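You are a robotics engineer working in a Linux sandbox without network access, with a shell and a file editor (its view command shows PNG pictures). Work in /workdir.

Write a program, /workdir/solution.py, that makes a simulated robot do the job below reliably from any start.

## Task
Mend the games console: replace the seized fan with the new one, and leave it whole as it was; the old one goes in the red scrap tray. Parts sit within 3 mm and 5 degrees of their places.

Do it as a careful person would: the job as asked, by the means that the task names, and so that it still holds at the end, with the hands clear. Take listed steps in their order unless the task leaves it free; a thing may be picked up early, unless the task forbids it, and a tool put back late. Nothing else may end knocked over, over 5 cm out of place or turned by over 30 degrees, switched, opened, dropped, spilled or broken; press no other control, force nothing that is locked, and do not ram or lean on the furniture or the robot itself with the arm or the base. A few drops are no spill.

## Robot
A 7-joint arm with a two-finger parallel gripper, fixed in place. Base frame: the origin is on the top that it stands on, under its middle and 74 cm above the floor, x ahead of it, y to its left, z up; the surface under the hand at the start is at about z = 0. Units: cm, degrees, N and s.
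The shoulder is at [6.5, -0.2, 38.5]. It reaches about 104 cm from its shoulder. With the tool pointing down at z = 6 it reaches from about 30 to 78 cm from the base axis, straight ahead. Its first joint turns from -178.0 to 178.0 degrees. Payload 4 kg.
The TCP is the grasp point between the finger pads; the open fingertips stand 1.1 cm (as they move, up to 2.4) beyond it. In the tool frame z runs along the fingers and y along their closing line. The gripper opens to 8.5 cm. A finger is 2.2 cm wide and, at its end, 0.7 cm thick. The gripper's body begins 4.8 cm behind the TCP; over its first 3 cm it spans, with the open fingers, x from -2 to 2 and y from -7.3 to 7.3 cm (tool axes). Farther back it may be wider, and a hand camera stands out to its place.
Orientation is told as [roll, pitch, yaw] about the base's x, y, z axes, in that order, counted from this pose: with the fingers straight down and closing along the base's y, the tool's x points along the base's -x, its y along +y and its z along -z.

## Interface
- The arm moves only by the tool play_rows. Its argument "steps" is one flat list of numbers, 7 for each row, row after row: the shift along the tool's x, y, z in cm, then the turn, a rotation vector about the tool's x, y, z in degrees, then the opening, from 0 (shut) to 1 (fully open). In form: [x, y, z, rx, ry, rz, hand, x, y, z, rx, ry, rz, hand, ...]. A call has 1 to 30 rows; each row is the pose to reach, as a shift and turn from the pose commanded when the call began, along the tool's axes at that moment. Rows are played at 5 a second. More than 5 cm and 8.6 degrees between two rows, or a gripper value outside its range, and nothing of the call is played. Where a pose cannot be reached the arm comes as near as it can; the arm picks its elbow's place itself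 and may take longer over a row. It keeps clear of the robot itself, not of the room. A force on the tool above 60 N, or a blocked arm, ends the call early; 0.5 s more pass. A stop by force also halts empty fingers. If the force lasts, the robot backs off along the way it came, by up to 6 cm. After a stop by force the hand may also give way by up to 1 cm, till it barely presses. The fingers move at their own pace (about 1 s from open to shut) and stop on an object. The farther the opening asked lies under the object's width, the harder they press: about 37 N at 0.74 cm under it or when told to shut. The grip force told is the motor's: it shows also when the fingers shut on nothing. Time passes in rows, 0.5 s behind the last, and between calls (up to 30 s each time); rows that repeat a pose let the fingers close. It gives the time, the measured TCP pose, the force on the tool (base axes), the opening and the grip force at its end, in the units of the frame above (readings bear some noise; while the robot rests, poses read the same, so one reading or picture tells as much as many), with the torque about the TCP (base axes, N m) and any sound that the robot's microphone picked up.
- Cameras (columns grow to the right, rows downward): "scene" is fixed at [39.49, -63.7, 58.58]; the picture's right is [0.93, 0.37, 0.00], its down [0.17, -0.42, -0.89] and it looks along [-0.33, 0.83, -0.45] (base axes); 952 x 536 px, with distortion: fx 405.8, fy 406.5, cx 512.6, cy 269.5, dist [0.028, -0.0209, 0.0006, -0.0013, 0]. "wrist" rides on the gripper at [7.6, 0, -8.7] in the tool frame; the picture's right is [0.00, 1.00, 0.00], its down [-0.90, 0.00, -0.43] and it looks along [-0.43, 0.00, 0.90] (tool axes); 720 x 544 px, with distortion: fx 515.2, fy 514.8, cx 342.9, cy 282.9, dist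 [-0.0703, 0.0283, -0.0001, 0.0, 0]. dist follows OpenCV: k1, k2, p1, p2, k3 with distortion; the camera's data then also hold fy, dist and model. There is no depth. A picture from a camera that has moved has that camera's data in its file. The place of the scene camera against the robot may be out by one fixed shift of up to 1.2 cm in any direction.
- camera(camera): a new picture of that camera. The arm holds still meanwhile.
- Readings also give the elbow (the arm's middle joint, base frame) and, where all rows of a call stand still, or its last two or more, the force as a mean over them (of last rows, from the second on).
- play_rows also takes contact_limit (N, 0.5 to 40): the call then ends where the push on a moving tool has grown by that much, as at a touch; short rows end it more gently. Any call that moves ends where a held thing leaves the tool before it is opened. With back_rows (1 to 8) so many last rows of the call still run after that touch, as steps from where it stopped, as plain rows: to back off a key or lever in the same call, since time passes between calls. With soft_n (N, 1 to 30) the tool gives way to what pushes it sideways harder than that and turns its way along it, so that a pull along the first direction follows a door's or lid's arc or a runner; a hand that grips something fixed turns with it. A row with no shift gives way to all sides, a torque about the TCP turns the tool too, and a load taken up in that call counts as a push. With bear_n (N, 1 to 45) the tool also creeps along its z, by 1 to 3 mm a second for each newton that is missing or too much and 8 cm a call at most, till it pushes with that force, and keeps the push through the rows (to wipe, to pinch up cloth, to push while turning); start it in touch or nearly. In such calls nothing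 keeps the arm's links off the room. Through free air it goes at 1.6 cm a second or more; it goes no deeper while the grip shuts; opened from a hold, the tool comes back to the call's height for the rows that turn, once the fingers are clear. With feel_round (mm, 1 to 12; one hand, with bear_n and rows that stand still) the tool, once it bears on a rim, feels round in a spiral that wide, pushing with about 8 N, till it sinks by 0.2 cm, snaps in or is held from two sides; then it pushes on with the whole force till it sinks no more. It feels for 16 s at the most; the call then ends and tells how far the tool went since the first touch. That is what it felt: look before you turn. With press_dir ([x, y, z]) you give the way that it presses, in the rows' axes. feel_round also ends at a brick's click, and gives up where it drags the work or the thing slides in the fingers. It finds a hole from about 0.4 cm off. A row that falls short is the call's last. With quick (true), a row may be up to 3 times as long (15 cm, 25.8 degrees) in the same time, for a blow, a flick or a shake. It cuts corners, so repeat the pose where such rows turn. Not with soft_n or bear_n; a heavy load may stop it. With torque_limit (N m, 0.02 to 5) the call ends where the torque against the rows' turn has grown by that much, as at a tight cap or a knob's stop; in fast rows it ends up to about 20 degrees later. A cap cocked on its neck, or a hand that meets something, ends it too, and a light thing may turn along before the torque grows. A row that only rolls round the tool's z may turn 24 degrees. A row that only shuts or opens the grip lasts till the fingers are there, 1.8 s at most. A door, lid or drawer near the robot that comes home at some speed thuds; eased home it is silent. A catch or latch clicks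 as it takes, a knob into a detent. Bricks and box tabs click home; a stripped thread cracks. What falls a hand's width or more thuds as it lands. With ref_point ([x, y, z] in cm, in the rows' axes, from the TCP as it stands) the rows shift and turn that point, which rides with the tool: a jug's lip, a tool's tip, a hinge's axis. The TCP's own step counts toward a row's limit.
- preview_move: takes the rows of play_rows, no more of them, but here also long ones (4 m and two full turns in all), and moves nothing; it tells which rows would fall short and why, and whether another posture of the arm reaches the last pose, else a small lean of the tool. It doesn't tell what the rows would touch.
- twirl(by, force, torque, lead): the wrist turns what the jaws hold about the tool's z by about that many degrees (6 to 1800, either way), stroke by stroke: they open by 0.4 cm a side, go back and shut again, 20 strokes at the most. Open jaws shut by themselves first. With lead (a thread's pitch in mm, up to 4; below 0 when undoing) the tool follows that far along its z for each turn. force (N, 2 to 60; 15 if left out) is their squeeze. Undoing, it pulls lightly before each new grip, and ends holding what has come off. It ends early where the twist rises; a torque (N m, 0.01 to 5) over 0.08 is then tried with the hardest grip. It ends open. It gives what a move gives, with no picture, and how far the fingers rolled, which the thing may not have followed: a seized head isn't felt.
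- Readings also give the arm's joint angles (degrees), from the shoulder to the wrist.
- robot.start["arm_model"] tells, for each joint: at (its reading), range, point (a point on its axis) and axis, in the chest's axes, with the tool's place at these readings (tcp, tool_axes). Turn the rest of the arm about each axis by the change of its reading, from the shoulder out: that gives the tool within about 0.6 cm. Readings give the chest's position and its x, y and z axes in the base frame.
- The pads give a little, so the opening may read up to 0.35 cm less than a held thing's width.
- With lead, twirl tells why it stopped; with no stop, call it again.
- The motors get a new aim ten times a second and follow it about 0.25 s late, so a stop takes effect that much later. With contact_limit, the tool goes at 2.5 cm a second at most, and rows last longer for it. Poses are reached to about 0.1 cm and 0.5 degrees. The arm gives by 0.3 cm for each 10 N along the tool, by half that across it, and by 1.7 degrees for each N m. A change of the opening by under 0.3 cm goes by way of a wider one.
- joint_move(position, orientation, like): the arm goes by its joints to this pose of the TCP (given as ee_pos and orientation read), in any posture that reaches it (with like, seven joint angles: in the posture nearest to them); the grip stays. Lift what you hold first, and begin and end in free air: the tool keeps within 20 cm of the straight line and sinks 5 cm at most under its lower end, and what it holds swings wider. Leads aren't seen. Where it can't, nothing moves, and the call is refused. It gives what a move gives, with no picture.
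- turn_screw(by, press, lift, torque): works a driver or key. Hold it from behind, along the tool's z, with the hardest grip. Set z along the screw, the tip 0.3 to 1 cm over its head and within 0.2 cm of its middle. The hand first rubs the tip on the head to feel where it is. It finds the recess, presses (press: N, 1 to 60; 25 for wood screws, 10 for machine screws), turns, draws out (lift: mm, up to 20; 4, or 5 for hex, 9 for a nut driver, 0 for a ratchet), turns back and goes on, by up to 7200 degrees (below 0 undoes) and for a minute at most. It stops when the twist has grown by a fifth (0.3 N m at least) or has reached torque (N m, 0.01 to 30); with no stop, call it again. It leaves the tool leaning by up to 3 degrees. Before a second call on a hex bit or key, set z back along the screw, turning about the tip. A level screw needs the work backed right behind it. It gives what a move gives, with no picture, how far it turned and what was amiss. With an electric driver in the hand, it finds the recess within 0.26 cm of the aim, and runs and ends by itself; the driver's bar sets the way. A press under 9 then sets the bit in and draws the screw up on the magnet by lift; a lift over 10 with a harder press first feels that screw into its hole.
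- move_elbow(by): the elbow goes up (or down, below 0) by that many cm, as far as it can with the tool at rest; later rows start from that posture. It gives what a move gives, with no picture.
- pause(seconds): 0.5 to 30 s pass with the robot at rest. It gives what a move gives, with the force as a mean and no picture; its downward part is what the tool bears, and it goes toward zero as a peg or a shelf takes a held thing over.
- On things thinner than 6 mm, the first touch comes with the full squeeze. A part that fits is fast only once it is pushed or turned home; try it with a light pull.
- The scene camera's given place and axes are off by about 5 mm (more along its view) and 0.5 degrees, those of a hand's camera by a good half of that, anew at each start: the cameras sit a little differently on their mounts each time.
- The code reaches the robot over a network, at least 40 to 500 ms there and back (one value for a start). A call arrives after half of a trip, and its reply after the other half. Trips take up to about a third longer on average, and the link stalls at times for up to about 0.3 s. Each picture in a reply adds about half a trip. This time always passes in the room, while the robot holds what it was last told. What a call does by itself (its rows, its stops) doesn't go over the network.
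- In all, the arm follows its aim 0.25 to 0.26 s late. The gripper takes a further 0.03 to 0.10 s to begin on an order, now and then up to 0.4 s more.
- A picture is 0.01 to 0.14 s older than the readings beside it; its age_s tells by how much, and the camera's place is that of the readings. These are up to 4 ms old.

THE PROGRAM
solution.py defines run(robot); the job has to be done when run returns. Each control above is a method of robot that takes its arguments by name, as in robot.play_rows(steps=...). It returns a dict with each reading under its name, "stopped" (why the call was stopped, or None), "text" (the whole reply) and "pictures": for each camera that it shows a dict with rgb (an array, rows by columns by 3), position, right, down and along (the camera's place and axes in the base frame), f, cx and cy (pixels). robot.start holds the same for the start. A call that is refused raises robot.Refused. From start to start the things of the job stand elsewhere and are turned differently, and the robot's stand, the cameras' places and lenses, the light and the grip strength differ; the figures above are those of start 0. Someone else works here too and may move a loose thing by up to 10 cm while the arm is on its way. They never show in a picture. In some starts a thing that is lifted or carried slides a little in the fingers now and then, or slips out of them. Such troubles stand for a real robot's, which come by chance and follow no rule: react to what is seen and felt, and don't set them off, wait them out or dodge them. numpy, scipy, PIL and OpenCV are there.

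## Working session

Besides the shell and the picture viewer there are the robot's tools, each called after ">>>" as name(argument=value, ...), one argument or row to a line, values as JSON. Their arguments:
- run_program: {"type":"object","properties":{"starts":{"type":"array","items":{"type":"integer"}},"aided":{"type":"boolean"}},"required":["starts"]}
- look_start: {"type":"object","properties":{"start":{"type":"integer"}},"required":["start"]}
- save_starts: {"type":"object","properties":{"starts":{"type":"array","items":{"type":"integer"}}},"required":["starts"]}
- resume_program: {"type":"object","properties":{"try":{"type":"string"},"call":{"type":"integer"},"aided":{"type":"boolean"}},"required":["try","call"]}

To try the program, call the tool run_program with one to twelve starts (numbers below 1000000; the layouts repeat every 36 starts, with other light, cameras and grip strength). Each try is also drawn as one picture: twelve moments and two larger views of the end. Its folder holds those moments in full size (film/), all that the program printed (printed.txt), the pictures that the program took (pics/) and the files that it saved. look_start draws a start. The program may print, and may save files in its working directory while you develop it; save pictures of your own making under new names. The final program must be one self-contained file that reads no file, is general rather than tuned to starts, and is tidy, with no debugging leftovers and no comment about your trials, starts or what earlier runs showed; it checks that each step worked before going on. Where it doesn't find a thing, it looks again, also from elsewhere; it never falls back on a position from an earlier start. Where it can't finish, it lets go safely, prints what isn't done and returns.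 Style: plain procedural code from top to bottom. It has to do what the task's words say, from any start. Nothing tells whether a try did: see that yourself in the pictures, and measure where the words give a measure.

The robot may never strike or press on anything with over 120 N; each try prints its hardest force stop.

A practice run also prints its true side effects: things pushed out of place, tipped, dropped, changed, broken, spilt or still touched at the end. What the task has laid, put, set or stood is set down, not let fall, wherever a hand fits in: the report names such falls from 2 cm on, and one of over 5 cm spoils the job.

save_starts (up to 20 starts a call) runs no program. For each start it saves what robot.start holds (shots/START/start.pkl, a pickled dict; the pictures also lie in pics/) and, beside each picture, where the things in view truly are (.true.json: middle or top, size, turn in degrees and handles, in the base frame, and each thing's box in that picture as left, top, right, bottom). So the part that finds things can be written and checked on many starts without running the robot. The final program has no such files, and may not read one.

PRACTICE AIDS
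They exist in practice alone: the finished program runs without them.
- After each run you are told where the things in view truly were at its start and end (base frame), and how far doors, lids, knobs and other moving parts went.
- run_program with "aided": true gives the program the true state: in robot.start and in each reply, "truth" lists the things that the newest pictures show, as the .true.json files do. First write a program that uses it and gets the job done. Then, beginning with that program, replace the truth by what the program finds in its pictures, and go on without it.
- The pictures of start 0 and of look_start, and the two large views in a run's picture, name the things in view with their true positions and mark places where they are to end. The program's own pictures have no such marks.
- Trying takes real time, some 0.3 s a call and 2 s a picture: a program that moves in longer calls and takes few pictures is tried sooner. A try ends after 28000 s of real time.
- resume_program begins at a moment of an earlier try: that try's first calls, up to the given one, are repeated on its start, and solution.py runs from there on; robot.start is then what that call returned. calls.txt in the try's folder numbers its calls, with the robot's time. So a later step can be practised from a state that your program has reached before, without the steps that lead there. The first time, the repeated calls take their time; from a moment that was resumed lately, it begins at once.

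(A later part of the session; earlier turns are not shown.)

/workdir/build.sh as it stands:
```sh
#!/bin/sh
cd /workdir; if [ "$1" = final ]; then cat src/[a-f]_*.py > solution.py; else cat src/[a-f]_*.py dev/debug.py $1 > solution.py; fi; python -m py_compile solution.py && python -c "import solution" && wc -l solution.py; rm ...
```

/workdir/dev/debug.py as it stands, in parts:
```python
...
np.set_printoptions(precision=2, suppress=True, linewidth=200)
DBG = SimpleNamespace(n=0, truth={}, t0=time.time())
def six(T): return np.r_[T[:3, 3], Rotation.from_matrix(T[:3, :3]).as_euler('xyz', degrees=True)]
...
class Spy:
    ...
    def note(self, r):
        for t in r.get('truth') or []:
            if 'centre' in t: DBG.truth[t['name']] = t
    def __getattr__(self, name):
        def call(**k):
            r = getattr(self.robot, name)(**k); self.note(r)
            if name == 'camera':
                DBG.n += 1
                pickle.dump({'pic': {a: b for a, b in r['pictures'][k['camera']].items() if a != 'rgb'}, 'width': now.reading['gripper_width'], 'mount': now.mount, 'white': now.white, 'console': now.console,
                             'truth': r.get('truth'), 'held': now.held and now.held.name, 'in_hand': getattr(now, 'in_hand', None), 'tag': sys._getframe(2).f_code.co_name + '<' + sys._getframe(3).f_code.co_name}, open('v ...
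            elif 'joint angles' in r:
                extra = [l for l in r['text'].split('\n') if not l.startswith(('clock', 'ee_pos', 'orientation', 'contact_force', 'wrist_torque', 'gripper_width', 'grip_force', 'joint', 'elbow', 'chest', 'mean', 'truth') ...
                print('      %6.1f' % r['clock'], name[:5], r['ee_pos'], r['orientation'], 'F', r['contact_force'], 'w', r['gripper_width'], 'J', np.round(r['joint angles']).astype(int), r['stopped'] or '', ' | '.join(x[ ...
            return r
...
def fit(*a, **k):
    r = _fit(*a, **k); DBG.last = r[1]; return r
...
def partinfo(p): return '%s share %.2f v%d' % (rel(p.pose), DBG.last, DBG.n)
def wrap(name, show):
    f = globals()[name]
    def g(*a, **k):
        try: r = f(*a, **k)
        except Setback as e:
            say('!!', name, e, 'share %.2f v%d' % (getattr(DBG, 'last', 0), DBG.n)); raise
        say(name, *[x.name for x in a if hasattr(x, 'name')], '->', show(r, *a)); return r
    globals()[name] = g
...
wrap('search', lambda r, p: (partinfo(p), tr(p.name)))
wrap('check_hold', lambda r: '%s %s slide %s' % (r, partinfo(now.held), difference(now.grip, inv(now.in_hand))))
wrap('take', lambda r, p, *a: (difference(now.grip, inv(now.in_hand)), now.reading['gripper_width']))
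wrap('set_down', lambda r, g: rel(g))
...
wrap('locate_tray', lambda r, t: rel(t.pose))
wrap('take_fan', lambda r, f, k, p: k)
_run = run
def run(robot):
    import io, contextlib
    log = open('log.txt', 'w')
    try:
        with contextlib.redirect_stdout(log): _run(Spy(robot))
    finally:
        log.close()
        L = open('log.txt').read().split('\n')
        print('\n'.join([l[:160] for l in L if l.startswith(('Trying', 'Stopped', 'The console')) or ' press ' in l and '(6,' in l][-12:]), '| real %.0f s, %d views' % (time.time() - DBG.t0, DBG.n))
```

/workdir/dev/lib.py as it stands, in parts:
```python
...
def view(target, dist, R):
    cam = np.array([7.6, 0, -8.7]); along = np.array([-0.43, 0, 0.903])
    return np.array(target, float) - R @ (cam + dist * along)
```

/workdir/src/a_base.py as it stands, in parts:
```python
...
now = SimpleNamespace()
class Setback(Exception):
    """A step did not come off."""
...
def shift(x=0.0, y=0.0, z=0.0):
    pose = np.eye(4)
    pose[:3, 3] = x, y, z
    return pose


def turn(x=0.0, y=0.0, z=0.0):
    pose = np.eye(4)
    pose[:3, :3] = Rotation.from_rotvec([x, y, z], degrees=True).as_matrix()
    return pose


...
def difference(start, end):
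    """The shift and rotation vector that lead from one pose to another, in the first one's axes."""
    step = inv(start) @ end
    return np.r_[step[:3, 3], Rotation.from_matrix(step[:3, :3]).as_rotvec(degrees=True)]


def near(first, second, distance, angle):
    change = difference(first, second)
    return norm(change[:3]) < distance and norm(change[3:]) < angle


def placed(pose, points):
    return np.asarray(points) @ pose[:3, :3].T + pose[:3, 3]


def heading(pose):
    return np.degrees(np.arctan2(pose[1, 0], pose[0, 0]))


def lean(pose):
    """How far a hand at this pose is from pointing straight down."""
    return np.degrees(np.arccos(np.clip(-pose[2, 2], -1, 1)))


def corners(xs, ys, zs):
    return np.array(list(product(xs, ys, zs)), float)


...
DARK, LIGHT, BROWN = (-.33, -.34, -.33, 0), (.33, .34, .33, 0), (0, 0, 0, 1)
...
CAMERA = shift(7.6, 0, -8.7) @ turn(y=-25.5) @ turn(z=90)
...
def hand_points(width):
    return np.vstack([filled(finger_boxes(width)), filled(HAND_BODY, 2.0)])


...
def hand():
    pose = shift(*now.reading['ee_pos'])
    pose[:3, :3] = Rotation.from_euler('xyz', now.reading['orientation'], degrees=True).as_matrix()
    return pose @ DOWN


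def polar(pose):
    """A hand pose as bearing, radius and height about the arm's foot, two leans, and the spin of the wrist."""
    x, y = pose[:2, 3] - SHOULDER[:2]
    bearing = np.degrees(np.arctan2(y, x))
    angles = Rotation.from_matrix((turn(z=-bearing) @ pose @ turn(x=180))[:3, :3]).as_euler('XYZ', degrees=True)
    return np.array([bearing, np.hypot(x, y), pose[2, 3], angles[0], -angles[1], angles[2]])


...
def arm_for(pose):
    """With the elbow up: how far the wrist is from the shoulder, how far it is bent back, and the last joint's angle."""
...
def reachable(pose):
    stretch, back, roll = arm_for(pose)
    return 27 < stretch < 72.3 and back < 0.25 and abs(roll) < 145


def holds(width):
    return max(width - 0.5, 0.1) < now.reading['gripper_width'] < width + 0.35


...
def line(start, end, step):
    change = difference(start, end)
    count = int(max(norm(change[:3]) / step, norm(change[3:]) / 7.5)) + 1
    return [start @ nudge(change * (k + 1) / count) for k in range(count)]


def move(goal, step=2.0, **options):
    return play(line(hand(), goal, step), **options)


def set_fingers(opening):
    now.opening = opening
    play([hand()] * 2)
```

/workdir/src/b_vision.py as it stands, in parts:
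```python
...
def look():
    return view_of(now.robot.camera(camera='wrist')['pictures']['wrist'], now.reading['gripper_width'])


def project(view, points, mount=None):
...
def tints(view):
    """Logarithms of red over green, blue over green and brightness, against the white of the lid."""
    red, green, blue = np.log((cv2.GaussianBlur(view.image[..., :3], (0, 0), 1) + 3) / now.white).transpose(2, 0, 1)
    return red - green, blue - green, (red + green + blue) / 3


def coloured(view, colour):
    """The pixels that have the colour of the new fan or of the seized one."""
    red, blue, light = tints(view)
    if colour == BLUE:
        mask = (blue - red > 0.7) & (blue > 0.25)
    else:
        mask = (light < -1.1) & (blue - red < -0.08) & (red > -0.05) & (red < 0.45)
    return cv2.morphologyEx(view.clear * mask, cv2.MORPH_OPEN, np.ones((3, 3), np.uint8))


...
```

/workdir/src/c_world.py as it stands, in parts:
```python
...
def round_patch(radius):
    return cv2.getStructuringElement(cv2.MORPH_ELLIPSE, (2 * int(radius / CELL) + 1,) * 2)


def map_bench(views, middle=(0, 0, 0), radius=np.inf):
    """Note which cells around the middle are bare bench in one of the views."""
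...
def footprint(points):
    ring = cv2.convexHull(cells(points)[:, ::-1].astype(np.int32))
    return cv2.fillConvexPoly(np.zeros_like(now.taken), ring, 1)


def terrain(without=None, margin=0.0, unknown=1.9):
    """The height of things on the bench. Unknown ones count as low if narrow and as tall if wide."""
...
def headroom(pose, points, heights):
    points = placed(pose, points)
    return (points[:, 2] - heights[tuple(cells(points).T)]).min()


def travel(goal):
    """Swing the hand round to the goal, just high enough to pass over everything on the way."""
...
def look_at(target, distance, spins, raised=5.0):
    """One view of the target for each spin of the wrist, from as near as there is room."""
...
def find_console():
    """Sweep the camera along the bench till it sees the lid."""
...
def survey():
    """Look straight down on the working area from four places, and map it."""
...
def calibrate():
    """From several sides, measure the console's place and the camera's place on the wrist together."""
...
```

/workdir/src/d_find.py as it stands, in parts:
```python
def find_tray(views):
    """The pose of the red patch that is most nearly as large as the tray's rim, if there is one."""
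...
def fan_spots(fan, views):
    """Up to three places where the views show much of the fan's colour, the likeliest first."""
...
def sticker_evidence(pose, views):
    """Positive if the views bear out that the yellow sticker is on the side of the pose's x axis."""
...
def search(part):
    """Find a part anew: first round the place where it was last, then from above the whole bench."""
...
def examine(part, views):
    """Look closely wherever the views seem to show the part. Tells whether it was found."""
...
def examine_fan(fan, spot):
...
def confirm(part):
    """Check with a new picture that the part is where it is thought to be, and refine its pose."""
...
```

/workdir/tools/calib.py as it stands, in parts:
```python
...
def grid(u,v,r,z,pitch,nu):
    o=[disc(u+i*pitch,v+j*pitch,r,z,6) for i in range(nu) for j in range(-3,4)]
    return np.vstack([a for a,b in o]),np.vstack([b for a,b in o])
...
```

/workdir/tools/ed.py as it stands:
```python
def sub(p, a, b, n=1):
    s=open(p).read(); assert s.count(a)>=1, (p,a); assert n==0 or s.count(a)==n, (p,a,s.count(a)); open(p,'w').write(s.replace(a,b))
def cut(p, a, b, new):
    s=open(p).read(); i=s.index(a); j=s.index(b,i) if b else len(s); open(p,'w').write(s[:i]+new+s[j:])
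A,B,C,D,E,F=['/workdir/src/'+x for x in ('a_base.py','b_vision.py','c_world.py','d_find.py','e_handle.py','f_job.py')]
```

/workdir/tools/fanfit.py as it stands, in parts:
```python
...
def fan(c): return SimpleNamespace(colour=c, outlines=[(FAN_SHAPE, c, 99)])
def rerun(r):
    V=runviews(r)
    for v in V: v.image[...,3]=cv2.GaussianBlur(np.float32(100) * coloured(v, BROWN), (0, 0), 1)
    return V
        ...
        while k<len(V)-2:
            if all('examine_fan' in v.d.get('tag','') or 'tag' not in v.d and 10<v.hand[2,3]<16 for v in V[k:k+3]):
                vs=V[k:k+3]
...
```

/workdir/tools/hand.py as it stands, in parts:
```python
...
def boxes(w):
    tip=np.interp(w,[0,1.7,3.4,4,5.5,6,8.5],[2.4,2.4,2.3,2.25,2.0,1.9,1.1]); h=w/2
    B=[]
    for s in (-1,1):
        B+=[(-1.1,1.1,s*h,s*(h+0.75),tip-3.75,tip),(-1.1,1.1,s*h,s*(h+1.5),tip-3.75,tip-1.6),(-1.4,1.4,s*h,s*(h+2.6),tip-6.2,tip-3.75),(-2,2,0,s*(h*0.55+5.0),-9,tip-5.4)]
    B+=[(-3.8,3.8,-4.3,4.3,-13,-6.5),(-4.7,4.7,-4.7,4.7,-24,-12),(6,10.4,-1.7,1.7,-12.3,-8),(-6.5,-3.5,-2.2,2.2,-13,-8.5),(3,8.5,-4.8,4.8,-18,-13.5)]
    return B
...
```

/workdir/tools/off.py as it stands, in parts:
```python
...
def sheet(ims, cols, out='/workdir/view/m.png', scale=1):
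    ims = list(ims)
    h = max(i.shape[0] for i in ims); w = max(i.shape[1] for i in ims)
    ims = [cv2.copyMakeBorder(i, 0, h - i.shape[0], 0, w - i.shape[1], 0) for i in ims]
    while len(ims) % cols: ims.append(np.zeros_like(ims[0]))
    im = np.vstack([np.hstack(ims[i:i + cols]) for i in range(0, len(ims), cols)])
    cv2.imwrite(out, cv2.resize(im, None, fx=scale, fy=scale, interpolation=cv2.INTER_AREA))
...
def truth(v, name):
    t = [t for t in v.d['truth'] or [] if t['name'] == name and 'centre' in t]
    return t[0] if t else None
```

```bash
cd /workdir && sed -i "s/or 'tag' not in v.d and 10<v.hand\[2,3\]<16/or v.d['tag']=='look_at<run'/" tools/fanfit.py && python tools/fanfit.py '019*' '020*' ; cat > src/e_handle.py <<'EOF'

# ---------------------------------------------------------------- taking and putting

def back_off():
    move(hand() @ shift(z=-4))


def let_go():
    now.held = None
    set_fingers(now.width + now.gap)
    back_off()


def take(part, grip, width, gap=1.6, by_eye=True):
    """Grip the part where it is that wide, coming in with the fingers open by the gap more."""
    now.opening, now.width, now.gap = width + gap, width, gap
    travel(part.pose @ grip @ shift(z=-4))
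    if by_eye:
        confirm(part)
    move(part.pose @ grip @ shift(z=-2.2))
    if move(part.pose @ grip @ shift(z=-0.8), 0.5, contact_limit=4):
        move(part.pose @ grip, 0.4, contact_limit=4)
    if not near(hand(), part.pose @ grip, 0.45, 4):
        part.sure = False
        back_off()
        raise Setback(f'the fingers met something beside the {part.name}')
    if not part.colour:
        confirm(part)
        part.home = part.pose if part.home is None else part.home
    set_fingers(0)
    if not holds(width):
        part.sure = False
        let_go()
        raise Setback(f'the fingers missed the {part.name}')
    now.held, now.in_hand = part, inv(hand()) @ part.pose
    now.taken[cv2.dilate(footprint(placed(part.pose, corners(*part.boxes[0]))), round_patch(0.75)) > 0] = 0


def check_hold():
    """See how the part sits in the fingers now: it may have slid or swung between the pads."""
    part, views, play, axes = now.held, [look()], (0.5, 0.1, 0.5, 1, 5, 1), hand()
    pose, share = fit(part.outlines, part.pose, views, play, (8, 5, 4, 3, 2, 2, 2), axes)
    if share < 0.75:
        guesses = [axes @ shift(x, 0, z + 1.5) @ turn(y=swing) @ shift(z=-1.5) @ now.in_hand
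                   for x, z, swing in product((-0.6, 0, 0.6), (0, 0.7), (-10, 0, 10))]
        slid = [fit(part.outlines, guess, views, play, axes=axes) for guess in guesses]
        pose, share = max([(pose, share + 0.1)] + slid, key=lambda result: result[1])
    if share > 0.5 and not (part.colour and near(pose, part.pose, 0.12, 1.3)):
        part.pose, now.in_hand = pose, inv(axes) @ pose
    return share > 0.5


def hand_for(goal, above=0.0):
    """The hand pose that holds the part so far above the goal."""
    return shift(z=above) @ goal @ inv(now.in_hand)


def height_over(goal):
    return (now.held.pose - goal)[2, 3]


def set_down(goal):
    """Lower the held part till it rests at the goal, and let it go."""
    part = now.held
    travel(hand_for(goal, 2.5))
    check_hold()
    move(hand_for(goal, 2.0))
    if move(hand_for(goal, 0.7), 0.5, contact_limit=3):
        move(hand_for(goal, -0.8), 0.25, contact_limit=2)
    if height_over(goal) > 0.7:
        now.taken |= footprint(placed(goal, corners(*part.boxes[0])))
        move(hand_for(goal, height_over(goal) + 2))
        raise Setback(f'something is in the way of the {part.name}')
    part.pose = goal
    let_go()


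def free_spots(length, width, room, towards):
    """Level poses where a rectangle has that much bare bench round it, the nearest to a point first."""
    heights, points = terrain(), placed(now.console, BENCH)
    for part in now.parts:
        if part.colour and part.pose is not None and not now.held.colour:
            heights[norm(points[..., :2] - part.pose[:2, 3], axis=2) < 4.5] = 4
    gaps = CELL * cv2.distanceTransform(np.pad(np.uint8(heights[1:-1, 1:-1] == 0), 1), cv2.DIST_L2, 5)
    gaps = cv2.erode(gaps, np.ones((int(length / CELL), int(width / CELL)), np.uint8))
    spots = points[::8, ::8][gaps[::8, ::8] >= room]
    return [shift(*spot) @ turn(z=heading(now.console)) for spot in spots[norm(spots - towards, axis=1).argsort()]]


def parking_place(part):
    """The pose on free bench, near the console and within easy reach, in which the lid or shield can wait."""
    (left, right), (front, back), (foot, _) = part.boxes[0]
    for room, nearest in ((3, 41), (1.5, 36)):
        for spot in free_spots(right - left, back - front, room, now.console[:3, 3]):
            if arm_for(hand_for(spot, 5 - foot))[0] < 71 and polar(spot @ DOWN)[1] > nearest:
                return spot @ shift(z=-foot)
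    raise Setback(f'there is no room for the {part.name}')


# ---------------------------------------------------------------- getting hold of a fan

def effort(pose):
    """How awkward a hand pose is; infinite if the hand cannot come in to it."""
    if lean(pose) > 58 or not reachable(pose) or not reachable(pose @ shift(z=-4)):
        return np.inf
    return lean(pose) + 0.1 * abs(arm_for(pose)[2])


def room_for(pose, points, heights):
    return min(headroom(pose, points, heights), headroom(pose @ shift(z=-4), points, heights))


def best_grip(fan):
    """The fan's pose, with its top chosen to suit, and the grip, width and gap that serve best where it is."""
    safe, bare, options = terrain(fan, 0.25), terrain(fan, unknown=0.6), []
    for (grip, width), quarter, flip in product(FAN_GRIPS, (0, 90, 180, 270), (0, 180)):
        pose, grip = fan.pose @ turn(x=quarter), turn(z=flip) @ grip
        cost = effort(pose @ grip) + 0.3 * lean(grip)
        if fan.colour == BLUE:
            cost += 60 * (not ready_to_seat(grip)) + 60 * (lean(grip) > 56)
        cost += 150 * sum(near(pose @ grip, tried, 0.7, 12) for tried in now.failed_grips)
        for gap in (1.6, 0.8) if cost < np.inf else ():
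            points = hand_points(width + gap)
            tight = 80 * (room_for(pose @ grip, points, safe) < 0.1) - 300 * np.clip(room_for(pose @ grip, points, bare), -1, 0)
            options.append((cost + tight + 20 * (gap < 1), pose, grip, width, gap))
    if not options:
        fan.sure = False
        raise Setback(f'the {fan.name} is out of reach')
    return min(options, key=lambda option: option[0])[1:]


def ready_to_seat(grip):
    return near(grip, FAN_GRIP, 1.5, 15)


def take_fan(fan, pose, grip, width, gap):
    fan.pose = pose
    now.failed_grips.append(pose @ grip)
    take(fan, grip, width, gap)
    now.failed_grips.pop()


def rests(spot, yaws, heights):
    """The poses in which the held fan can be left standing or lying at the spot, the easiest first."""
    sides = [shift(z=2) @ turn(x=quarter) for quarter in (0, 90, 180, 270)] + [shift(z=0.6) @ turn(y=side) for side in (90, -90)]
    goals, points = [spot @ turn(z=yaw) @ side for side, yaw in product(sides, yaws)], hand_points(now.width + now.gap)
    goals = [goal for goal in goals if effort(hand_for(goal)) < np.inf and room_for(hand_for(goal), points, heights) > 0]
    return sorted(goals, key=lambda goal: effort(hand_for(goal)))


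def staging_place(fan):
    """A pose on free bench where the held fan can be left for a better grip: standing, if the hand can do that."""
    heights, points = terrain(margin=0.75), hand_points(5.6)
    for room, standing in ((4, True), (7, False), (4, False)):
        for spot in [spot for spot in free_spots(1, 1, room, fan.pose[:3, 3]) if 44 < polar(spot @ DOWN)[1] < 64][:40]:
            for goal in rests(spot, range(0, 360, 30), heights):
                regrip = shift(*goal[:3, 3]) @ turn(z=heading(goal)) @ FAN_GRIP
                if not standing or goal[2, 3] > 1 and effort(regrip) < 11 and room_for(regrip, points, heights) > 0.1:
                    return goal
    raise Setback(f'there is no room to turn the {fan.name}')


def put_aside(part):
    set_down(staging_place(part) if part.colour else parking_place(part))
    if part.colour:
        part.sure = False
        examine_fan(part, part.pose[:3, 3])


# ---------------------------------------------------------------- fitting parts

def press(force, rows, **options):
    play([hand()] * rows, bear_n=force, press_dir=(-hand()[2, :3]).tolist(), **options)


def line_up(goal, entry):
    """Bring the held part by eye to just over the height from which it enters. Tells whether it could be seen."""
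    for above in (1.1, 0.7, 0.35):
        if not check_hold():
            return False
        move(hand_for(goal, entry + above), 0.5)
    return True


def insert(entry):
    """Lower the held part into its home, which it enters from the given height; feel round if it catches."""
    part, home = now.held, now.held.home
    travel(hand_for(home, entry + 1.5))
    for x, y in ((0, 0), (0, 0), (0.15, 0), (-0.15, 0), (0, 0.15), (0, -0.15)):
        goal = home @ shift(x, y)
        if not line_up(goal, entry):
            break
        if move(hand_for(goal, entry - 0.4), 0.25, contact_limit=3):
            move(hand_for(goal, -0.5), 0.3, contact_limit=3)
        if height_over(home) > 0.2:
            press(6, 10, soft_n=1)
        if height_over(home) < 0.3:
            return
        move(shift(z=entry + 1.5 - height_over(home)) @ hand(), 0.7)
    put_aside(part)
    part.sure = False
    raise Setback(f'the {part.name} does not go into its place')


def check_home(part):
    views = [look()]
    pose, share = fit(part.outlines, part.home, views, (0.3, 0.3, 0.3, 2, 2, 2), (5, 3, 2, 2))
    part.pose, part.sure = part.home, share > 0.5 and near(pose, part.home, 0.3, 3)
    if part.colour and sticker_evidence(pose, views) < 0:
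        part.sure = False
    if not part.sure:
        raise Setback(f'the {part.name} does not sit right in its place')
EOF
cat > src/f_job.py <<'EOF'


# ---------------------------------------------------------------- the steps of the job

def prepare(case, lid, shield, old_fan, new_fan, tray):
    """Find and measure everything before anything is opened."""
    now.console = lid.pose = find_console()
    views = survey()
    calibrate()
    map_bench(views)
    case.pose = lid.pose = shield.pose = now.console
    old_fan.pose = old_fan.home = new_fan.home = now.console @ shift(6.2, 0, 3.4)
    tray.pose = find_tray(views)
    if tray.pose is None:
        raise Setback('the tray was not found')
    if not examine(new_fan, views):
        search(new_fan)


def stand_ready(fan):
    """Regrip the new fan till it can be taken from above with its sticker away from the camera. Returns that grip."""
    for _ in range(5):
        if now.held:
            put_aside(fan)
        if not fan.sure:
            search(fan)
        choice = best_grip(fan)
        if ready_to_seat(choice[1]):
            return choice
        take_fan(fan, *choice)
    raise Setback(f'the {fan.name} could not be turned the right way round')


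def fetch(part):
    if not now.held:
        if not part.sure:
            search(part)
        take(part, part.grip, part.width)


def park(part):
    fetch(part)
    put_aside(part)


def locate_tray(tray):
    for distance in (34, 50):
        pose = find_tray(look_at(tray.pose[:3, 3], distance, (0,), 15))
        if pose is not None:
            break
    else:
        pose = find_tray(survey())
    if pose is None:
        raise Setback('the tray was not found')
    tray.pose = pose


def in_tray(fan, tray):
    x, y, z = (inv(tray.pose) @ fan.pose)[:3, 3]
    return abs(x) < 4.6 and abs(y) < 3.6 and z < 2.9


def scrap(fan, tray):
    """Lift the seized fan out and set it down in the tray."""
    if not now.held and fan.sure and fan.pose is fan.home:
        take(fan, FAN_GRIP, 4.0, by_eye=False)
    elif not now.held:
        search(fan)
        locate_tray(tray)
        if in_tray(fan, tray):
            return
        take_fan(fan, *best_grip(fan))
    locate_tray(tray)
    goals = rests(tray.pose @ shift(z=0.4), (0, 90, 180, 270), terrain(margin=0.25))
    if not goals:
        put_aside(fan)
        raise Setback(f'the {fan.name} needs another grip')
    set_down(goals[0])
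    locate_tray(tray)
    if not in_tray(fan, tray) or not in_view(fan):
        raise Setback(f'the {fan.name} is not in the tray')


def fit_new_fan(fan):
    """Seat the new fan with its sticker to the vent."""
    if not now.held or not ready_to_seat(inv(now.in_hand)):
        take_fan(fan, *stand_ready(fan))
    insert(1.95)
    let_go()
    check_home(fan)


def recheck(cover, beneath, refit):
    """After a mishap with the lid or shield, clear it off the case and see to the part that lies beneath."""
    search(cover)
    if norm(cover.pose[:2, 3] - now.console[:2, 3]) < 15:
        park(cover)
    now.opening = beneath.width + 1.6
    travel(beneath.home @ beneath.grip @ shift(z=-4))
    try:
        check_home(beneath)
    except Setback:
        persist(refit, beneath)


def fit_shield(shield, fan=None):
    if fan and not shield.sure:
        recheck(shield, fan, fit_new_fan)
    fetch(shield)
    insert(0.8)
    let_go()
    check_home(shield)


def fit_lid(lid, shield):
    if not lid.sure:
        recheck(lid, shield, fit_shield)
    fetch(lid)
    now.sounds = ''
    insert(0.8)
    for force in (16, 20, 26):
        if 'snap' not in now.sounds:
            press(force, 8, soft_n=2)
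    let_go()
    check_home(lid)
    if 'snap' not in now.sounds:
        lid.sure = False
        raise Setback('the lid does not snap home')


def persist(step, *parts):
    """Carry out a step, beginning it anew after a setback."""
    for tries_left in range(7, -1, -1):
        try:
            return step(*parts)
        except Setback as setback:
            if not tries_left:
                raise
            print('Trying again:', setback)


def withdraw():
    """Set down whatever is still held, and lift the hand clear."""
    try:
        if now.held:
            put_aside(now.held)
    except Setback:
        if now.held:
            now.held = None
            move(shift(z=-hand()[2, 3]) @ hand(), 0.4, contact_limit=3)
            let_go()
    move(shift(z=max(0, 24 - hand()[2, 3])) @ hand())


def new_part(name, boxes, outlines=None, grip=None, width=None, colour=None):
    return SimpleNamespace(name=name, boxes=boxes, outlines=outlines, grip=grip, width=width, colour=colour,
                           pose=None, home=None, sure=True)


def run(robot):
    case, tray = new_part('case', CASE_BOXES), new_part('tray', TRAY_BOXES)
    lid = new_part('lid', LID_BOXES, LID_OUTLINES, LID_GRIP, 3.4)
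    shield = new_part('shield', SHIELD_BOXES, SHIELD_OUTLINES, SHIELD_GRIP, 0.2)
    old_fan = new_part('seized fan', FAN_BOXES, [(FAN_SHAPE, BROWN, 99)], FAN_GRIP, 4.0, BROWN)
    new_fan = new_part('new fan', FAN_BOXES, [(FAN_SHAPE, BLUE, 99)], FAN_GRIP, 4.0, BLUE)
    vars(now).update(robot=robot, reading=robot.start, opening=8.5, held=None, sounds='', failed_grips=[],
                     mount=np.eye(4), white=np.float32([200, 200, 200]), bench_tint=None, console=np.eye(4),
                     taken=np.ones((320, 320), np.uint8), parts=[case, lid, shield, old_fan, new_fan, tray])
    steps = [('find the console, the tray and the new fan', prepare, *now.parts),
             ('stand the new fan ready', stand_ready, new_fan),
             ('take the lid off', park, lid),
             ('take the shield off', park, shield),
             ('put the seized fan in the tray', scrap, old_fan, tray),
             ('seat the new fan', fit_new_fan, new_fan),
             ('put the shield back', fit_shield, shield, new_fan),
             ('put the lid back', fit_lid, lid, shield)]
    try:
        while steps:
            persist(*steps[0][1:])
            steps.pop(0)
        print('The console is mended and closed; the seized fan is in the tray.')
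    except (Setback, robot.Refused) as trouble:
        print(f'Stopped: {trouble}. Not done:', '; '.join(step[0] for step in steps))
    withdraw()
EOF
```

```text
019_start0 9 new fan err [-0.07 -0.04  0.02] az 14.6 el 0.1 roll -0.8 | yaw 14.0 tilt 0 share 0.94  0.6s
019_start19 11 new fan err [-0.03  0.01  0.04] az 119.1 el 0.2 roll 0.3 | yaw 119.0 tilt 0 share 0.95  0.5s
020_start11 9 new fan err [-0.06  0.    0.  ] az -153.8 el 90.0 roll 0.0 | yaw -43.0 tilt 90 share 0.95  0.5s
020_start12 9 new fan err [ 0.04 -0.05 -0.09] az 169.6 el 0.1 roll 11.8 | yaw 169.0 tilt 12 share 0.94  0.5s
020_start13 9 new fan err [-0.08  0.03 -0.03] az 95.2 el 0.4 roll 0.3 | yaw 95.0 tilt 0 share 0.95  0.5s
020_start14 9 new fan err [ 0.   -0.04 -0.04] az -27.0 el 0.5 roll -0.0 | yaw -27.0 tilt 0 share 0.96  0.5s
020_start18 9 new fan err [ 0.02 -0.05  0.07] az -179.5 el 2.6 roll 13.1 | yaw -180.0 tilt 14 share 0.95  0.5s
020_start2 9 new fan err [-0.05 -0.05 -0.  ] az -113.0 el 0.3 roll 14.1 | yaw -113.0 tilt 14 share 0.97  0.5s
020_start28 9 new fan err [ 0.03 -0.01  0.02] az -160.6 el 0.2 roll -12.6 | yaw -161.0 tilt 13 share 0.96  0.5s
020_start32 11 new fan err [-0.07 -0.05  0.  ] az 156.6 el -77.9 roll 14.2 | yaw 165.0 tilt 99 share 0.97  0.5s
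020_start7 9 new fan err [-0.08 -0.03 -0.  ] az 122.8 el -0.2 roll 13.2 | yaw 123.0 tilt 14 share 0.96  0.5s
020_start8 9 new fan err [ 0.   -0.02 -0.02] az 150.6 el 0.0 roll 0.8 | yaw 151.0 tilt 0 share 0.92  0.5s
020_start9 9 new fan err [ 0.05 -0.11 -0.05] az -28.0 el 0.2 roll 0.2 | yaw -28.0 tilt 0 share 0.95  0.5s
```

```bash
cd /workdir && python - <<'EOF'
exec(open('/workdir/tools/ed.py').read())
cut(F,"def locate_tray(","def scrap(",'''def locate_tray(tray):
    """Look for the tray where it was, then from higher up, then all over the bench. Returns the views."""
    for distance in (34, 50, None):
        views = look_at(tray.pose[:3, 3], distance, (0,), 15) if distance else survey()
        pose = find_tray(views)
        if pose is not None:
            tray.pose = pose
            return views
    raise Setback('the tray was not found')


def in_tray(point, tray):
    x, y, z = placed(inv(tray.pose), point)
    return abs(x) < 4.6 and abs(y) < 3.6 and z < 2.9


''')
sub(F,"        if in_tray(fan, tray):","        if in_tray(fan.pose[:3, 3], tray):")
sub(F,'''    locate_tray(tray)
    if not in_tray(fan, tray) or not in_view(fan):
''','''    if not any(in_tray(spot, tray) for spot in fan_spots(fan, locate_tray(tray))):
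''')
s=open('/workdir/dev/debug.py').read()
s=s.replace('''            r = getattr(self.robot, name)(**k); self.note(r)
''','''            r = None
            if name == 'play_rows' and INJECT and now.held and 'bear_n' not in k:
                rows = np.reshape(k['steps'], (-1, 7))
                if DBG.fuse is not None and DBG.fuse < len(rows):
                    j = DBG.fuse; DBG.fuse = None
                    rows = np.vstack([rows, rows[-1:], rows[-1:]])[:j + 3].copy(); rows[j:, 6] = (now.width + 1.5) / 8.5
                    r = self.robot.play_rows(steps=rows.ravel().tolist())
                    r = self.robot.play_rows(steps=[0, 0, 0, 0, 0, 0, (now.width + 1.5) / 8.5] * 2)
                    r['stopped'] = 'INJECTED: the held thing left the tool'
                    print('Injected', now.held.name, 'row', DBG.row, 'hand', np.round(placed(inv(now.console), r['ee_pos']), 1))
                elif DBG.fuse is not None: DBG.fuse -= len(rows)
            r = r or getattr(self.robot, name)(**k); self.note(r)
''')
s=s.replace("DBG = SimpleNamespace(n=0,","INJECT = {}\nSALT = 0\nDBG = SimpleNamespace(fuse=None, n=0,")
s=s.replace('''wrap('check_hold', lambda r: '%s %s slide %s' % (r, partinfo(now.held), difference(now.grip, inv(now.in_hand))))
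wrap('take', lambda r, p, *a: (difference(now.grip, inv(now.in_hand)), now.reading['gripper_width']))''','''wrap('check_hold', lambda r: '%s %s slide %s' % (r, partinfo(now.held), difference(DBG.grip, inv(now.in_hand))))
def taken(r, p, grip, *a):
    DBG.grip = grip; DBG.fuse = None
    f = sys._getframe(); step = None
    while f:
        if f.f_code.co_name == 'persist': step = f.f_locals['step'].__name__
        f = f.f_back
    key = step + ' ' + p.name
    if INJECT.get(key):
        lo, hi = INJECT[key].pop(0); DBG.fuse = DBG.row = int(DBG.rng.integers(lo, hi + 1))
    return 'grip', six(grip), difference(grip, inv(now.in_hand)), now.reading['gripper_width']
wrap('take', taken)''')
s=s.replace("wrap('take_fan', lambda r, f, k, p: k)\n","wrap('best_grip', lambda r, f: (six(r[1]), r[2:], 'lean %.0f' % lean(r[0] @ r[1])))\n")
s=s.replace("    log = open('log.txt', 'w')\n","    log = open('log.txt', 'w'); DBG.rng = np.random.default_rng(int(robot.start['pictures']['wrist']['rgb'].sum()) + SALT)\n")
s=s.replace("""print('\\n'.join([l[:160] for l in L if l.startswith(('Trying', 'Stopped', 'The console')) or ' press ' in l and '(6,' in l][-12:])""","""print('; '.join([l[:130].replace('Trying again: the', '') for l in L if l.startswith(('Trying', 'Stopped', 'The console'))][-16:])""")
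open('/workdir/dev/debug.py','w').write(s)
EOF
cat > /tmp/a.py <<'EOF'
__name__='x'
exec(open('tools/fanfit.py').read())
ims=[]
for r in ['022_start0','022_start2','022_start3','022_start5','022_start13','021_start1']:
    V=rerun(r)
    k=[i for i,v in enumerate(V) if v.d['held']=='seized fan'][-1]
    v=V[k]; f=fan(BROWN); now.reading={'ee_pos':v.hand[:3,3]}
    # pose from stored in_hand
    h=v.told@inv(CAMERA)
    p=h@v.d['in_hand']
    t=truth(v,'seized fan'); p[:3,3]=t['centre'] if t else p[:3,3]
    q,s=fit(f.outlines,p,[v],(0.5,0.1,0.5,1,5,1),(8,5,4,3,2,2,2),h); print(r,now.white,s,difference(p,q))
    for w in (v,V[k+1]):
        im=w.lens['rgb'][:,:,::-1].copy(); im[coloured(w,BROWN)>0]=(255,255,0); ims.append(im)
sheet(ims,4,scale=0.55)
EOF
python /tmp/a.py
```

```text
022_start0 [215.24 213.25 205.97] 0.953125 [ 0.38  0.02 -0.38  0.29 -1.24 -0.09]
022_start2 [225.8  224.88 215.72] 0.9166666666666666 [ 0.21  0.12 -0.48  0.66 -1.11  0.4 ]
022_start3 [205.86 200.72 186.59] 0.8153846153846154 [ 0.4   0.07 -0.33 -0.09 -0.97  0.09]
022_start5 [196.07 197.   191.91] 0.9523809523809523 [ 0.33  0.05 -0.34  0.41 -1.29 -0.12]
022_start13 [235.37 223.37 206.57] 0.8208955223880597 [ 0.34 -0.04 -0.41  0.7  -0.64  0.34]
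021_start1 [181.09 204.56 210.61] 0.8382352941176471 [ 0.3   0.02 -0.51 -0.23 -1.72 -0.11]
```

View /workdir/view/m.png

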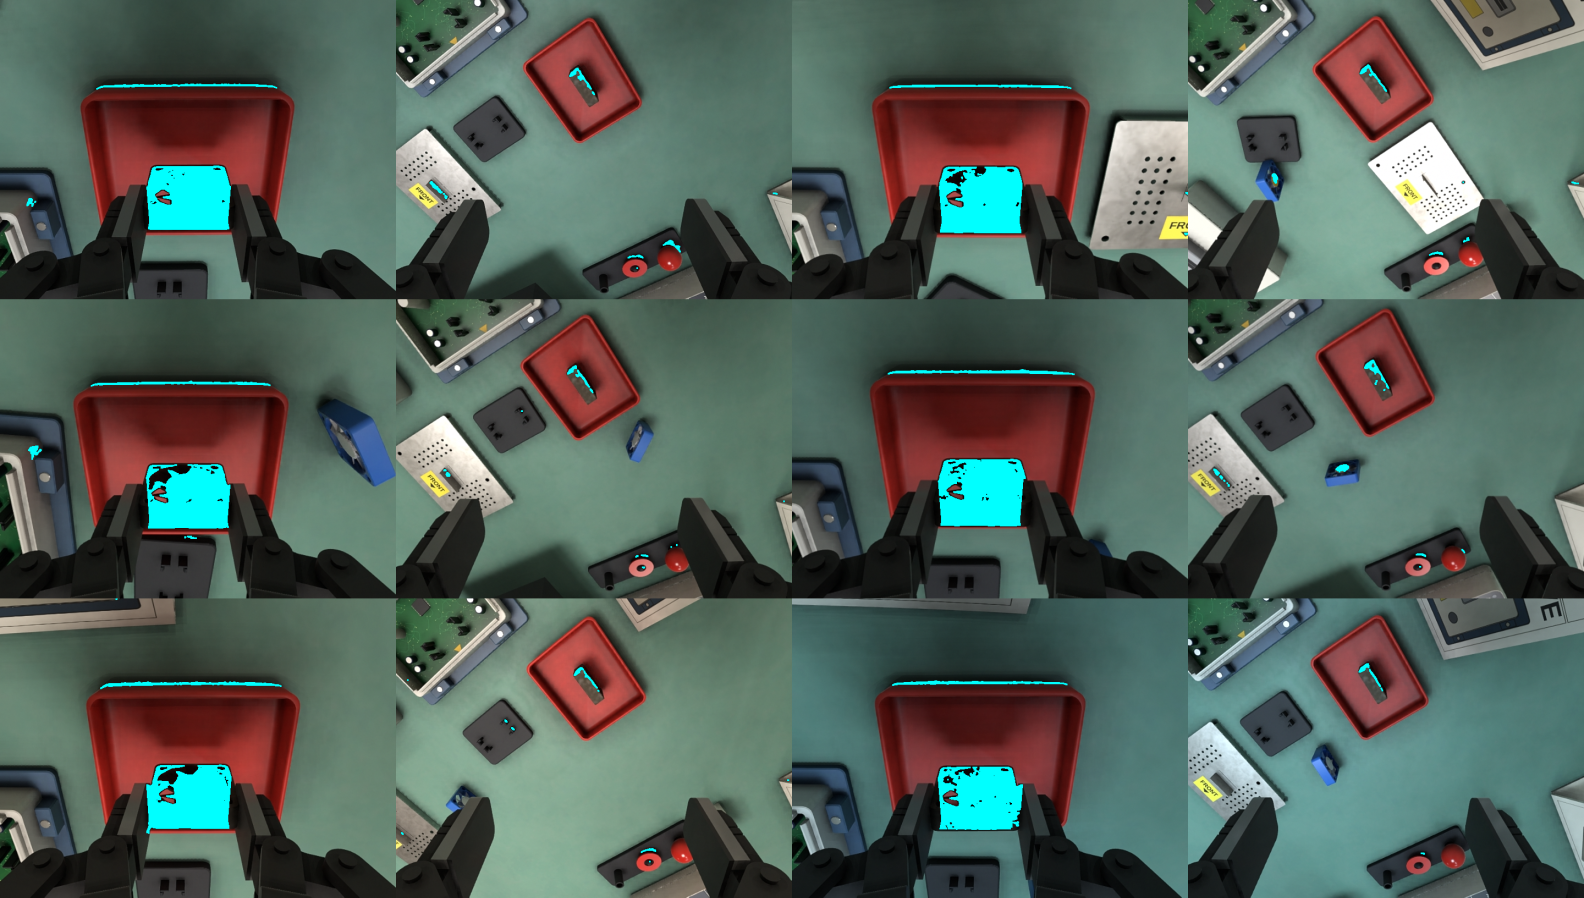

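```bash
cd /workdir && cat > /tmp/a.py <<'EOF'
__name__='x'
exec(open('tools/fanfit.py').read())
import matplotlib; matplotlib.use('Agg'); import matplotlib.pyplot as plt
fig,ax=plt.subplots(2,6,figsize=(20,8))
for j,r in enumerate(['022_start0','022_start2','022_start3','022_start5','022_start13','022_start11']):
    V=rerun(r); P={'fan':[], 'other':[]}
    for v in V:
        t=truth(v,'seized fan')
        T=np.dstack(tints(v))
        if t and v.d['held'] is None and (t['tilt']<3 or t['tilt']==38):
            p=shift(*t['centre'])@turn(z=t['yaw'])@turn(x=t['tilt'])
            m=cv2.fillConvexPoly(np.zeros(T.shape[:2],np.uint8),cv2.convexHull(project(v,placed(p,FAN_SHAPE*0.85)).astype(np.int32)),1)
            big=cv2.dilate(m,np.ones((19,19),np.uint8))
            P['fan'].append(T[(m*v.clear)>0][::5]); o=T[((1-big)*v.clear)>0][::97]; P['other'].append(o)
    for k,c in (('other','b'),('fan','r')):
        X=np.vstack(P[k]); X=X[np.random.permutation(len(X))[:4000]]
        d=X[X[:,2]<-1]
        ax[0,j].plot(d[:,0],d[:,1],c+'.',ms=1); ax[1,j].plot(X[:,0]-X[:,1],X[:,2],c+'.',ms=1)
    ax[0,j].set_xlim(-.6,.8); ax[0,j].set_ylim(-.6,.4); ax[0,j].grid(); ax[1,j].set_xlim(-.6,1); ax[1,j].grid(); ax[0,j].set_title(r)
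plt.tight_layout(); plt.savefig('view/m.png',dpi=85)
EOF
python /tmp/a.py
```

```text
Traceback (most recent call last):
  File "/tmp/a.py", line 3, in <module>
    import matplotlib; matplotlib.use('Agg'); import matplotlib.pyplot as plt
    ^^^^^^^^^^^^^^^^^
ModuleNotFoundError: No module named 'matplotlib'
```

View /workdir/view/m.png

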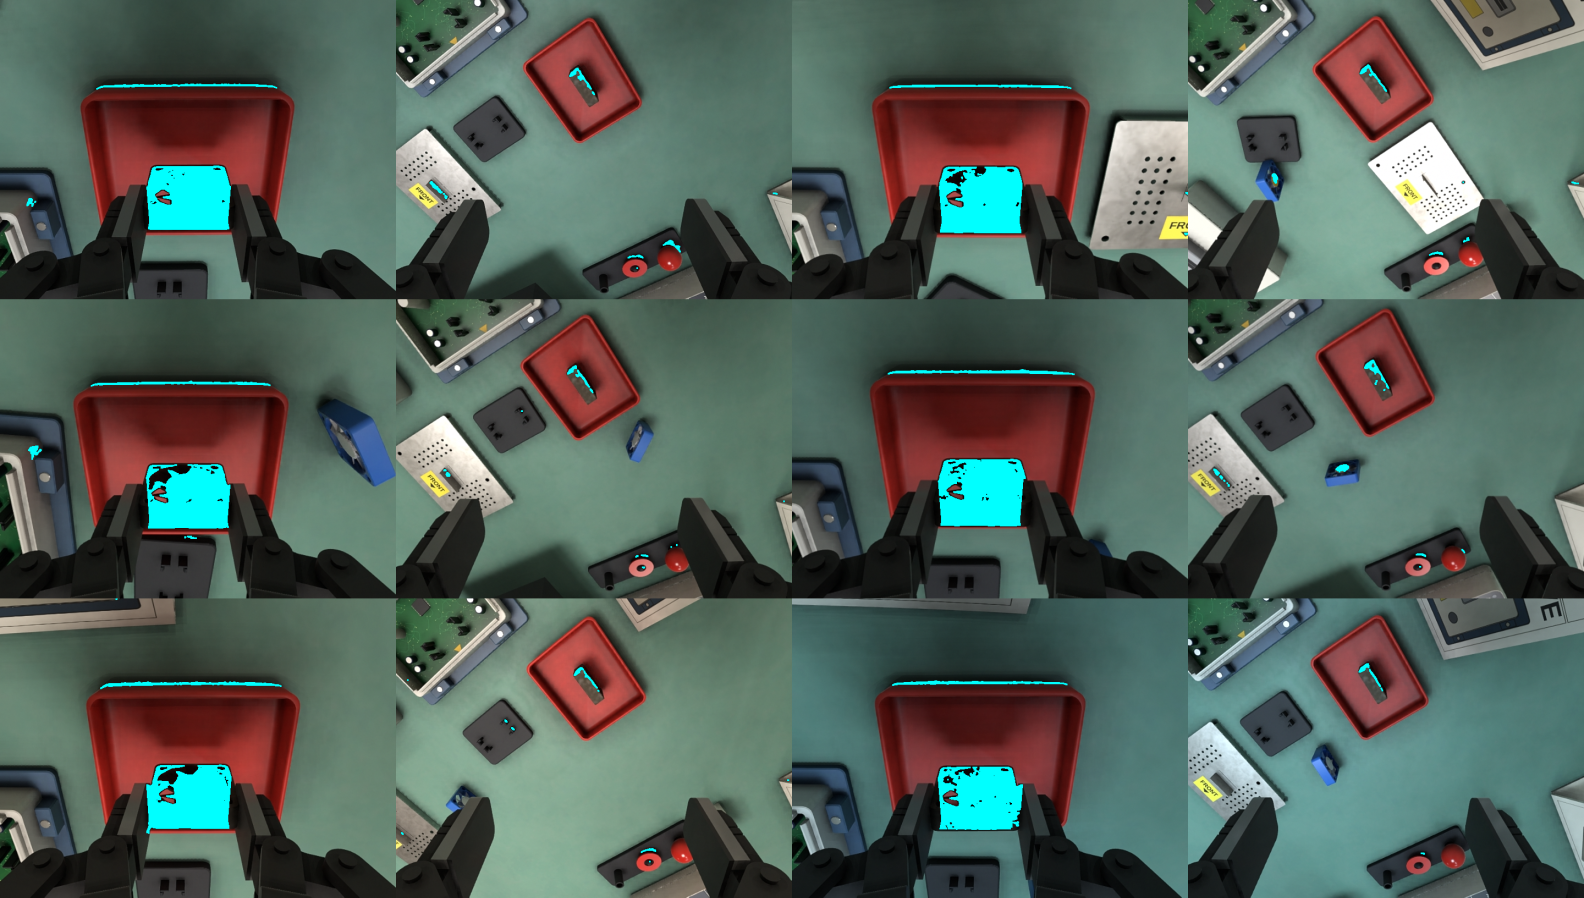

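```bash
cd /workdir && cat > /tmp/a.py <<'EOF'
__name__='x'
exec(open('tools/fanfit.py').read())
ims=[]
for j,r in enumerate(['022_start0','022_start2','022_start13','022_start11']):
    V=rerun(r); P={'fan':[], 'other':[]}
    for v in V:
        t=truth(v,'seized fan')
        T=np.dstack(tints(v))
        if t and v.d['held'] is None and (t['tilt']<3 or t['tilt']==38):
            p=shift(*t['centre'])@turn(z=t['yaw'])@turn(x=t['tilt'])
            m=cv2.fillConvexPoly(np.zeros(T.shape[:2],np.uint8),cv2.convexHull(project(v,placed(p,FAN_SHAPE*0.85)).astype(np.int32)),1)
            big=cv2.dilate(m,np.ones((19,19),np.uint8))
            x=T[(m*v.clear)>0]
            if len(x) and (r!='022_start11' or len(P['fan'])<5): print(r,v.d['tag'],len(x),np.percentile(x,[5,50,95],axis=0).T.ravel())
            P['fan'].append(x); o=T[((1-big)*v.clear)>0][::37]; P['other'].append(o)
    im=np.full((400,480,3),255,np.uint8)
    for g in np.arange(-.6,.61,.2): cv2.line(im,(int(240+g*400),0),(int(240+g*400),400),(200,200,200) if abs(g)>.01 else (0,0,0)); cv2.line(im,(0,int(200-g*400)),(480,int(200-g*400)),(200,200,200) if abs(g)>.01 else (0,0,0))
    for k,c in (('other',(255,0,0)),('fan',(0,0,255))):
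        X=np.vstack(P[k]); X=X[X[:,2]<-0.9]; X=X[np.random.permutation(len(X))[:6000 if k=='other' else 1500]]
        im[np.clip(200-X[:,1]*400,0,399).astype(int),np.clip(240+X[:,0]*400,0,479).astype(int)]=c
    ims.append(im)
sheet(ims,4,scale=0.8)
EOF
python /tmp/a.py
```

```text
022_start0 confirm<g 2809 [ 0.    0.01  0.03 -0.01  0.01  0.02 -2.46 -0.16 -0.08]
022_start0 look_at<locate_tray 1561 [ 0.06  0.09  1.04 -0.24 -0.1  -0.07 -2.81 -1.07 -0.89]
022_start2 look_at<search 1285 [ 0.02  0.02  0.03 -0.07 -0.05 -0.04 -0.78 -0.37 -0.31]
022_start2 look_at<search 2599 [ 0.01  0.02  0.03 -0.04 -0.01 -0.01 -1.08 -0.14 -0.04]
022_start2 look_at<examine 2440 [ 0.02  0.02  0.03 -0.06 -0.04 -0.03 -1.15 -0.43 -0.37]
022_start2 look_at<examine 1386 [ 0.02  0.02  0.03 -0.07 -0.05 -0.05 -0.81 -0.42 -0.37]
022_start2 confirm<g 2960 [ 0.01  0.02  0.03 -0.04  0.    0.01 -1.85 -0.13  0.03]
022_start2 look_at<locate_tray 1618 [ 0.07  0.09  0.47 -0.2  -0.1  -0.05 -2.25 -1.02 -0.83]
022_start13 confirm<g 2991 [-0.01 -0.    0.06 -0.06  0.01  0.02 -2.08 -0.13 -0.02]
022_start13 look_at<locate_tray 1546 [ 0.07  0.09  0.84 -0.29 -0.11 -0.07 -2.7  -1.02 -0.85]
022_start11 confirm<g 2425 [-0.01  0.02  0.02 -0.06 -0.    0.01 -1.53 -0.05  0.06]
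022_start11 look_at<search 1763 [ 0.02  0.07  0.09 -0.22 -0.1  -0.06 -2.81 -1.24 -0.96]
022_start11 look_at<search 1083 [ 0.01  0.07  0.09 -0.13 -0.09 -0.05 -1.45 -1.25 -0.93]
022_start11 look_at<examine_fan 5277 [ 0.05  0.08  0.1  -0.34 -0.12 -0.07 -2.17 -1.66 -1.2 ]
```

View /workdir/view/m.png

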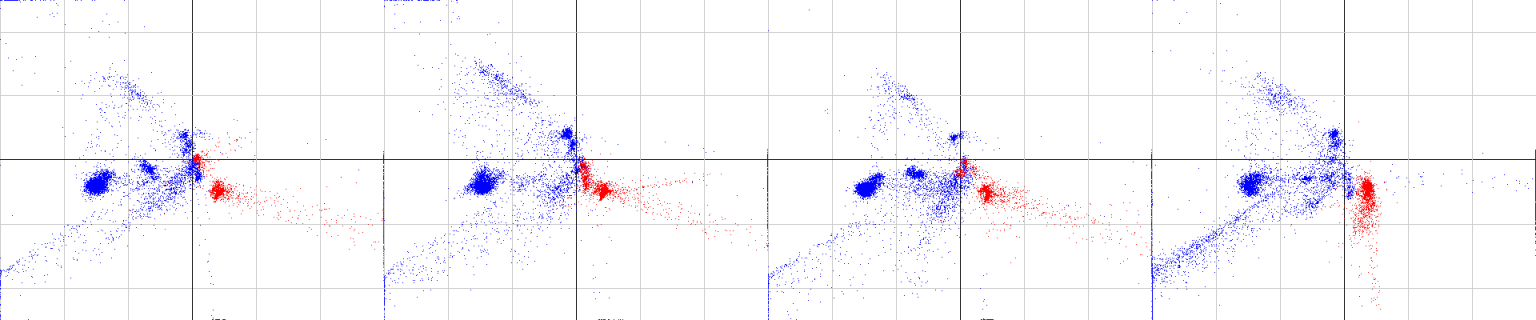

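```bash
cd /workdir && python - <<'EOF'
exec(open('/workdir/tools/ed.py').read())
sub(B,'''        mask = (light < -1.1) & (blue - red < -0.08) & (red > -0.05) & (red < 0.45)
    return cv2.morphologyEx(view.clear * mask, cv2.MORPH_OPEN, np.ones((3, 3), np.uint8))''','''        mask = (light < -0.6) & (red - blue > 0.11) & (red > 0.02) & (red < 0.5) & (blue > -0.7)
    return cv2.dilate(cv2.erode(view.clear * mask, np.ones((3, 3), np.uint8)), np.ones((5, 5), np.uint8))''')
EOF
python tools/fanfit.py '022*' | awk '!(/seized/ && c++>3)' | cut -c1-150
cat > /tmp/a.py <<'EOF'
__name__='x'
exec(open('tools/fanfit.py').read())
ims=[]
for r in ['022_start0','022_start2','022_start3','022_start5','022_start13','021_start1']:
    V=rerun(r)
    k=[i for i,v in enumerate(V) if v.d['held']=='seized fan'][-1]
    v=V[k]; f=fan(BROWN)
    h=v.told@inv(CAMERA)
    p=h@v.d['in_hand']
    t=truth(v,'seized fan'); p[:3,3]=t['centre'] if t else p[:3,3]
    q,s=fit(f.outlines,p,[v],(0.5,0.1,0.5,1,5,1),(8,5,4,3,2,2,2),h); print(r,s,difference(p,q))
    now.taken=np.zeros((320,320),np.uint8); now.parts=[]
    print([placed(inv(now.console),x) for x in fan_spots(f,[V[k+1]])])
EOF
python /tmp/a.py; ./build.sh
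```

```text
022_start0 9 new fan err [-0.09 -0.04 -0.01] az 14.3 el -0.2 roll -0.4 | yaw 14.0 tilt 0 share 0.92  0.5s
022_start11 9 new fan err [-0.04  0.    0.  ] az 26.1 el 90.0 roll 0.0 | yaw -43.0 tilt 90 share 0.97  0.5s
022_start11 14 new fan err [-0.02  0.01  0.04] az -179.0 el 0.4 roll 0.9 | yaw -179.0 tilt 0 share 0.96  0.5s
022_start11 25 seized fan err [-0.    0.03  0.04] az -91.2 el 1.1 roll 36.4 | yaw -90.0 tilt 38 share 0.87  0.5s
022_start11 35 seized fan err [ 0.02  0.01 -0.02] az -90.7 el -0.4 roll 36.6 | yaw -90.0 tilt 38 share 0.88  0.5s
022_start11 40 seized fan err [0.02 0.02 0.01] az -91.0 el 0.6 roll 36.5 | yaw -90.0 tilt 38 share 0.95  0.5s
022_start11 50 seized fan err [0.02 0.02 0.01] az -90.7 el -0.3 roll 36.4 | yaw -90.0 tilt 38 share 0.80  0.5s
022_start13 9 new fan err [-0.09  0.04 -0.02] az 95.2 el 0.4 roll 0.1 | yaw 95.0 tilt 0 share 0.95  0.5s
022_start2 9 new fan err [-0.05 -0.06 -0.08] az -113.2 el -0.5 roll 14.3 | yaw -113.0 tilt 14 share 0.95  0.5s
022_start3 9 new fan err [-0.08 -0.04 -0.02] az -49.9 el -0.1 roll -0.1 | yaw -50.0 tilt 0 share 0.96  0.5s
022_start5 9 new fan err [-0.01 -0.09 -0.01] az 70.0 el -0.2 roll -0.3 | yaw 70.0 tilt 0 share 0.95  0.5s
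022_start5 23 new fan err [-0.08 -0.11  0.01] az -48.9 el -0.1 roll -0.6 | yaw -49.0 tilt 0 share 0.97  0.5s
022_start0 0.9523809523809523 [ 0.23  0.02 -0.16  0.32 -1.37  0.06]
[array([19.25,  8.75,  2.  ]), array([45.5,  7. ,  2. ]), array([44.25,  0.  ,  2.  ])]
022_start2 0.9333333333333333 [ 0.06  0.12 -0.27  0.38 -1.15  0.4 ]
[array([22.25, 24.  ,  2.  ]), array([19.,  9.,  2.]), array([17.25, 19.  ,  2.  ])]
022_start3 0.890625 [ 0.27  0.07 -0.14 -0.02 -0.65  0.12]
[array([17.75,  6.  ,  2.  ]), array([45.25,  1.5 ,  2.  ]), array([44.75,  8.5 ,  2.  ])]
022_start5 0.9523809523809523 [ 0.21  0.05 -0.14  0.42 -1.11  0.05]
[array([19.25,  9.  ,  2.  ]), array([45.25,  1.75,  2.  ]), array([46.25, 24.75,  2.  ])]
022_start13 0.8636363636363636 [ 0.18 -0.04 -0.17  0.4  -0.85  0.2 ]
[array([19.25,  9.  ,  2.  ]), array([44.25,  1.5 ,  2.  ]), array([17.5 , -1.25,  2.  ])]
021_start1 0.8059701492537313 [ 0.13  0.01 -0.28  0.26 -2.07  0.05]
[array([18.25, 20.5 ,  2.  ]), array([19.25,  9.  ,  2.  ])]
1138 solution.py
```

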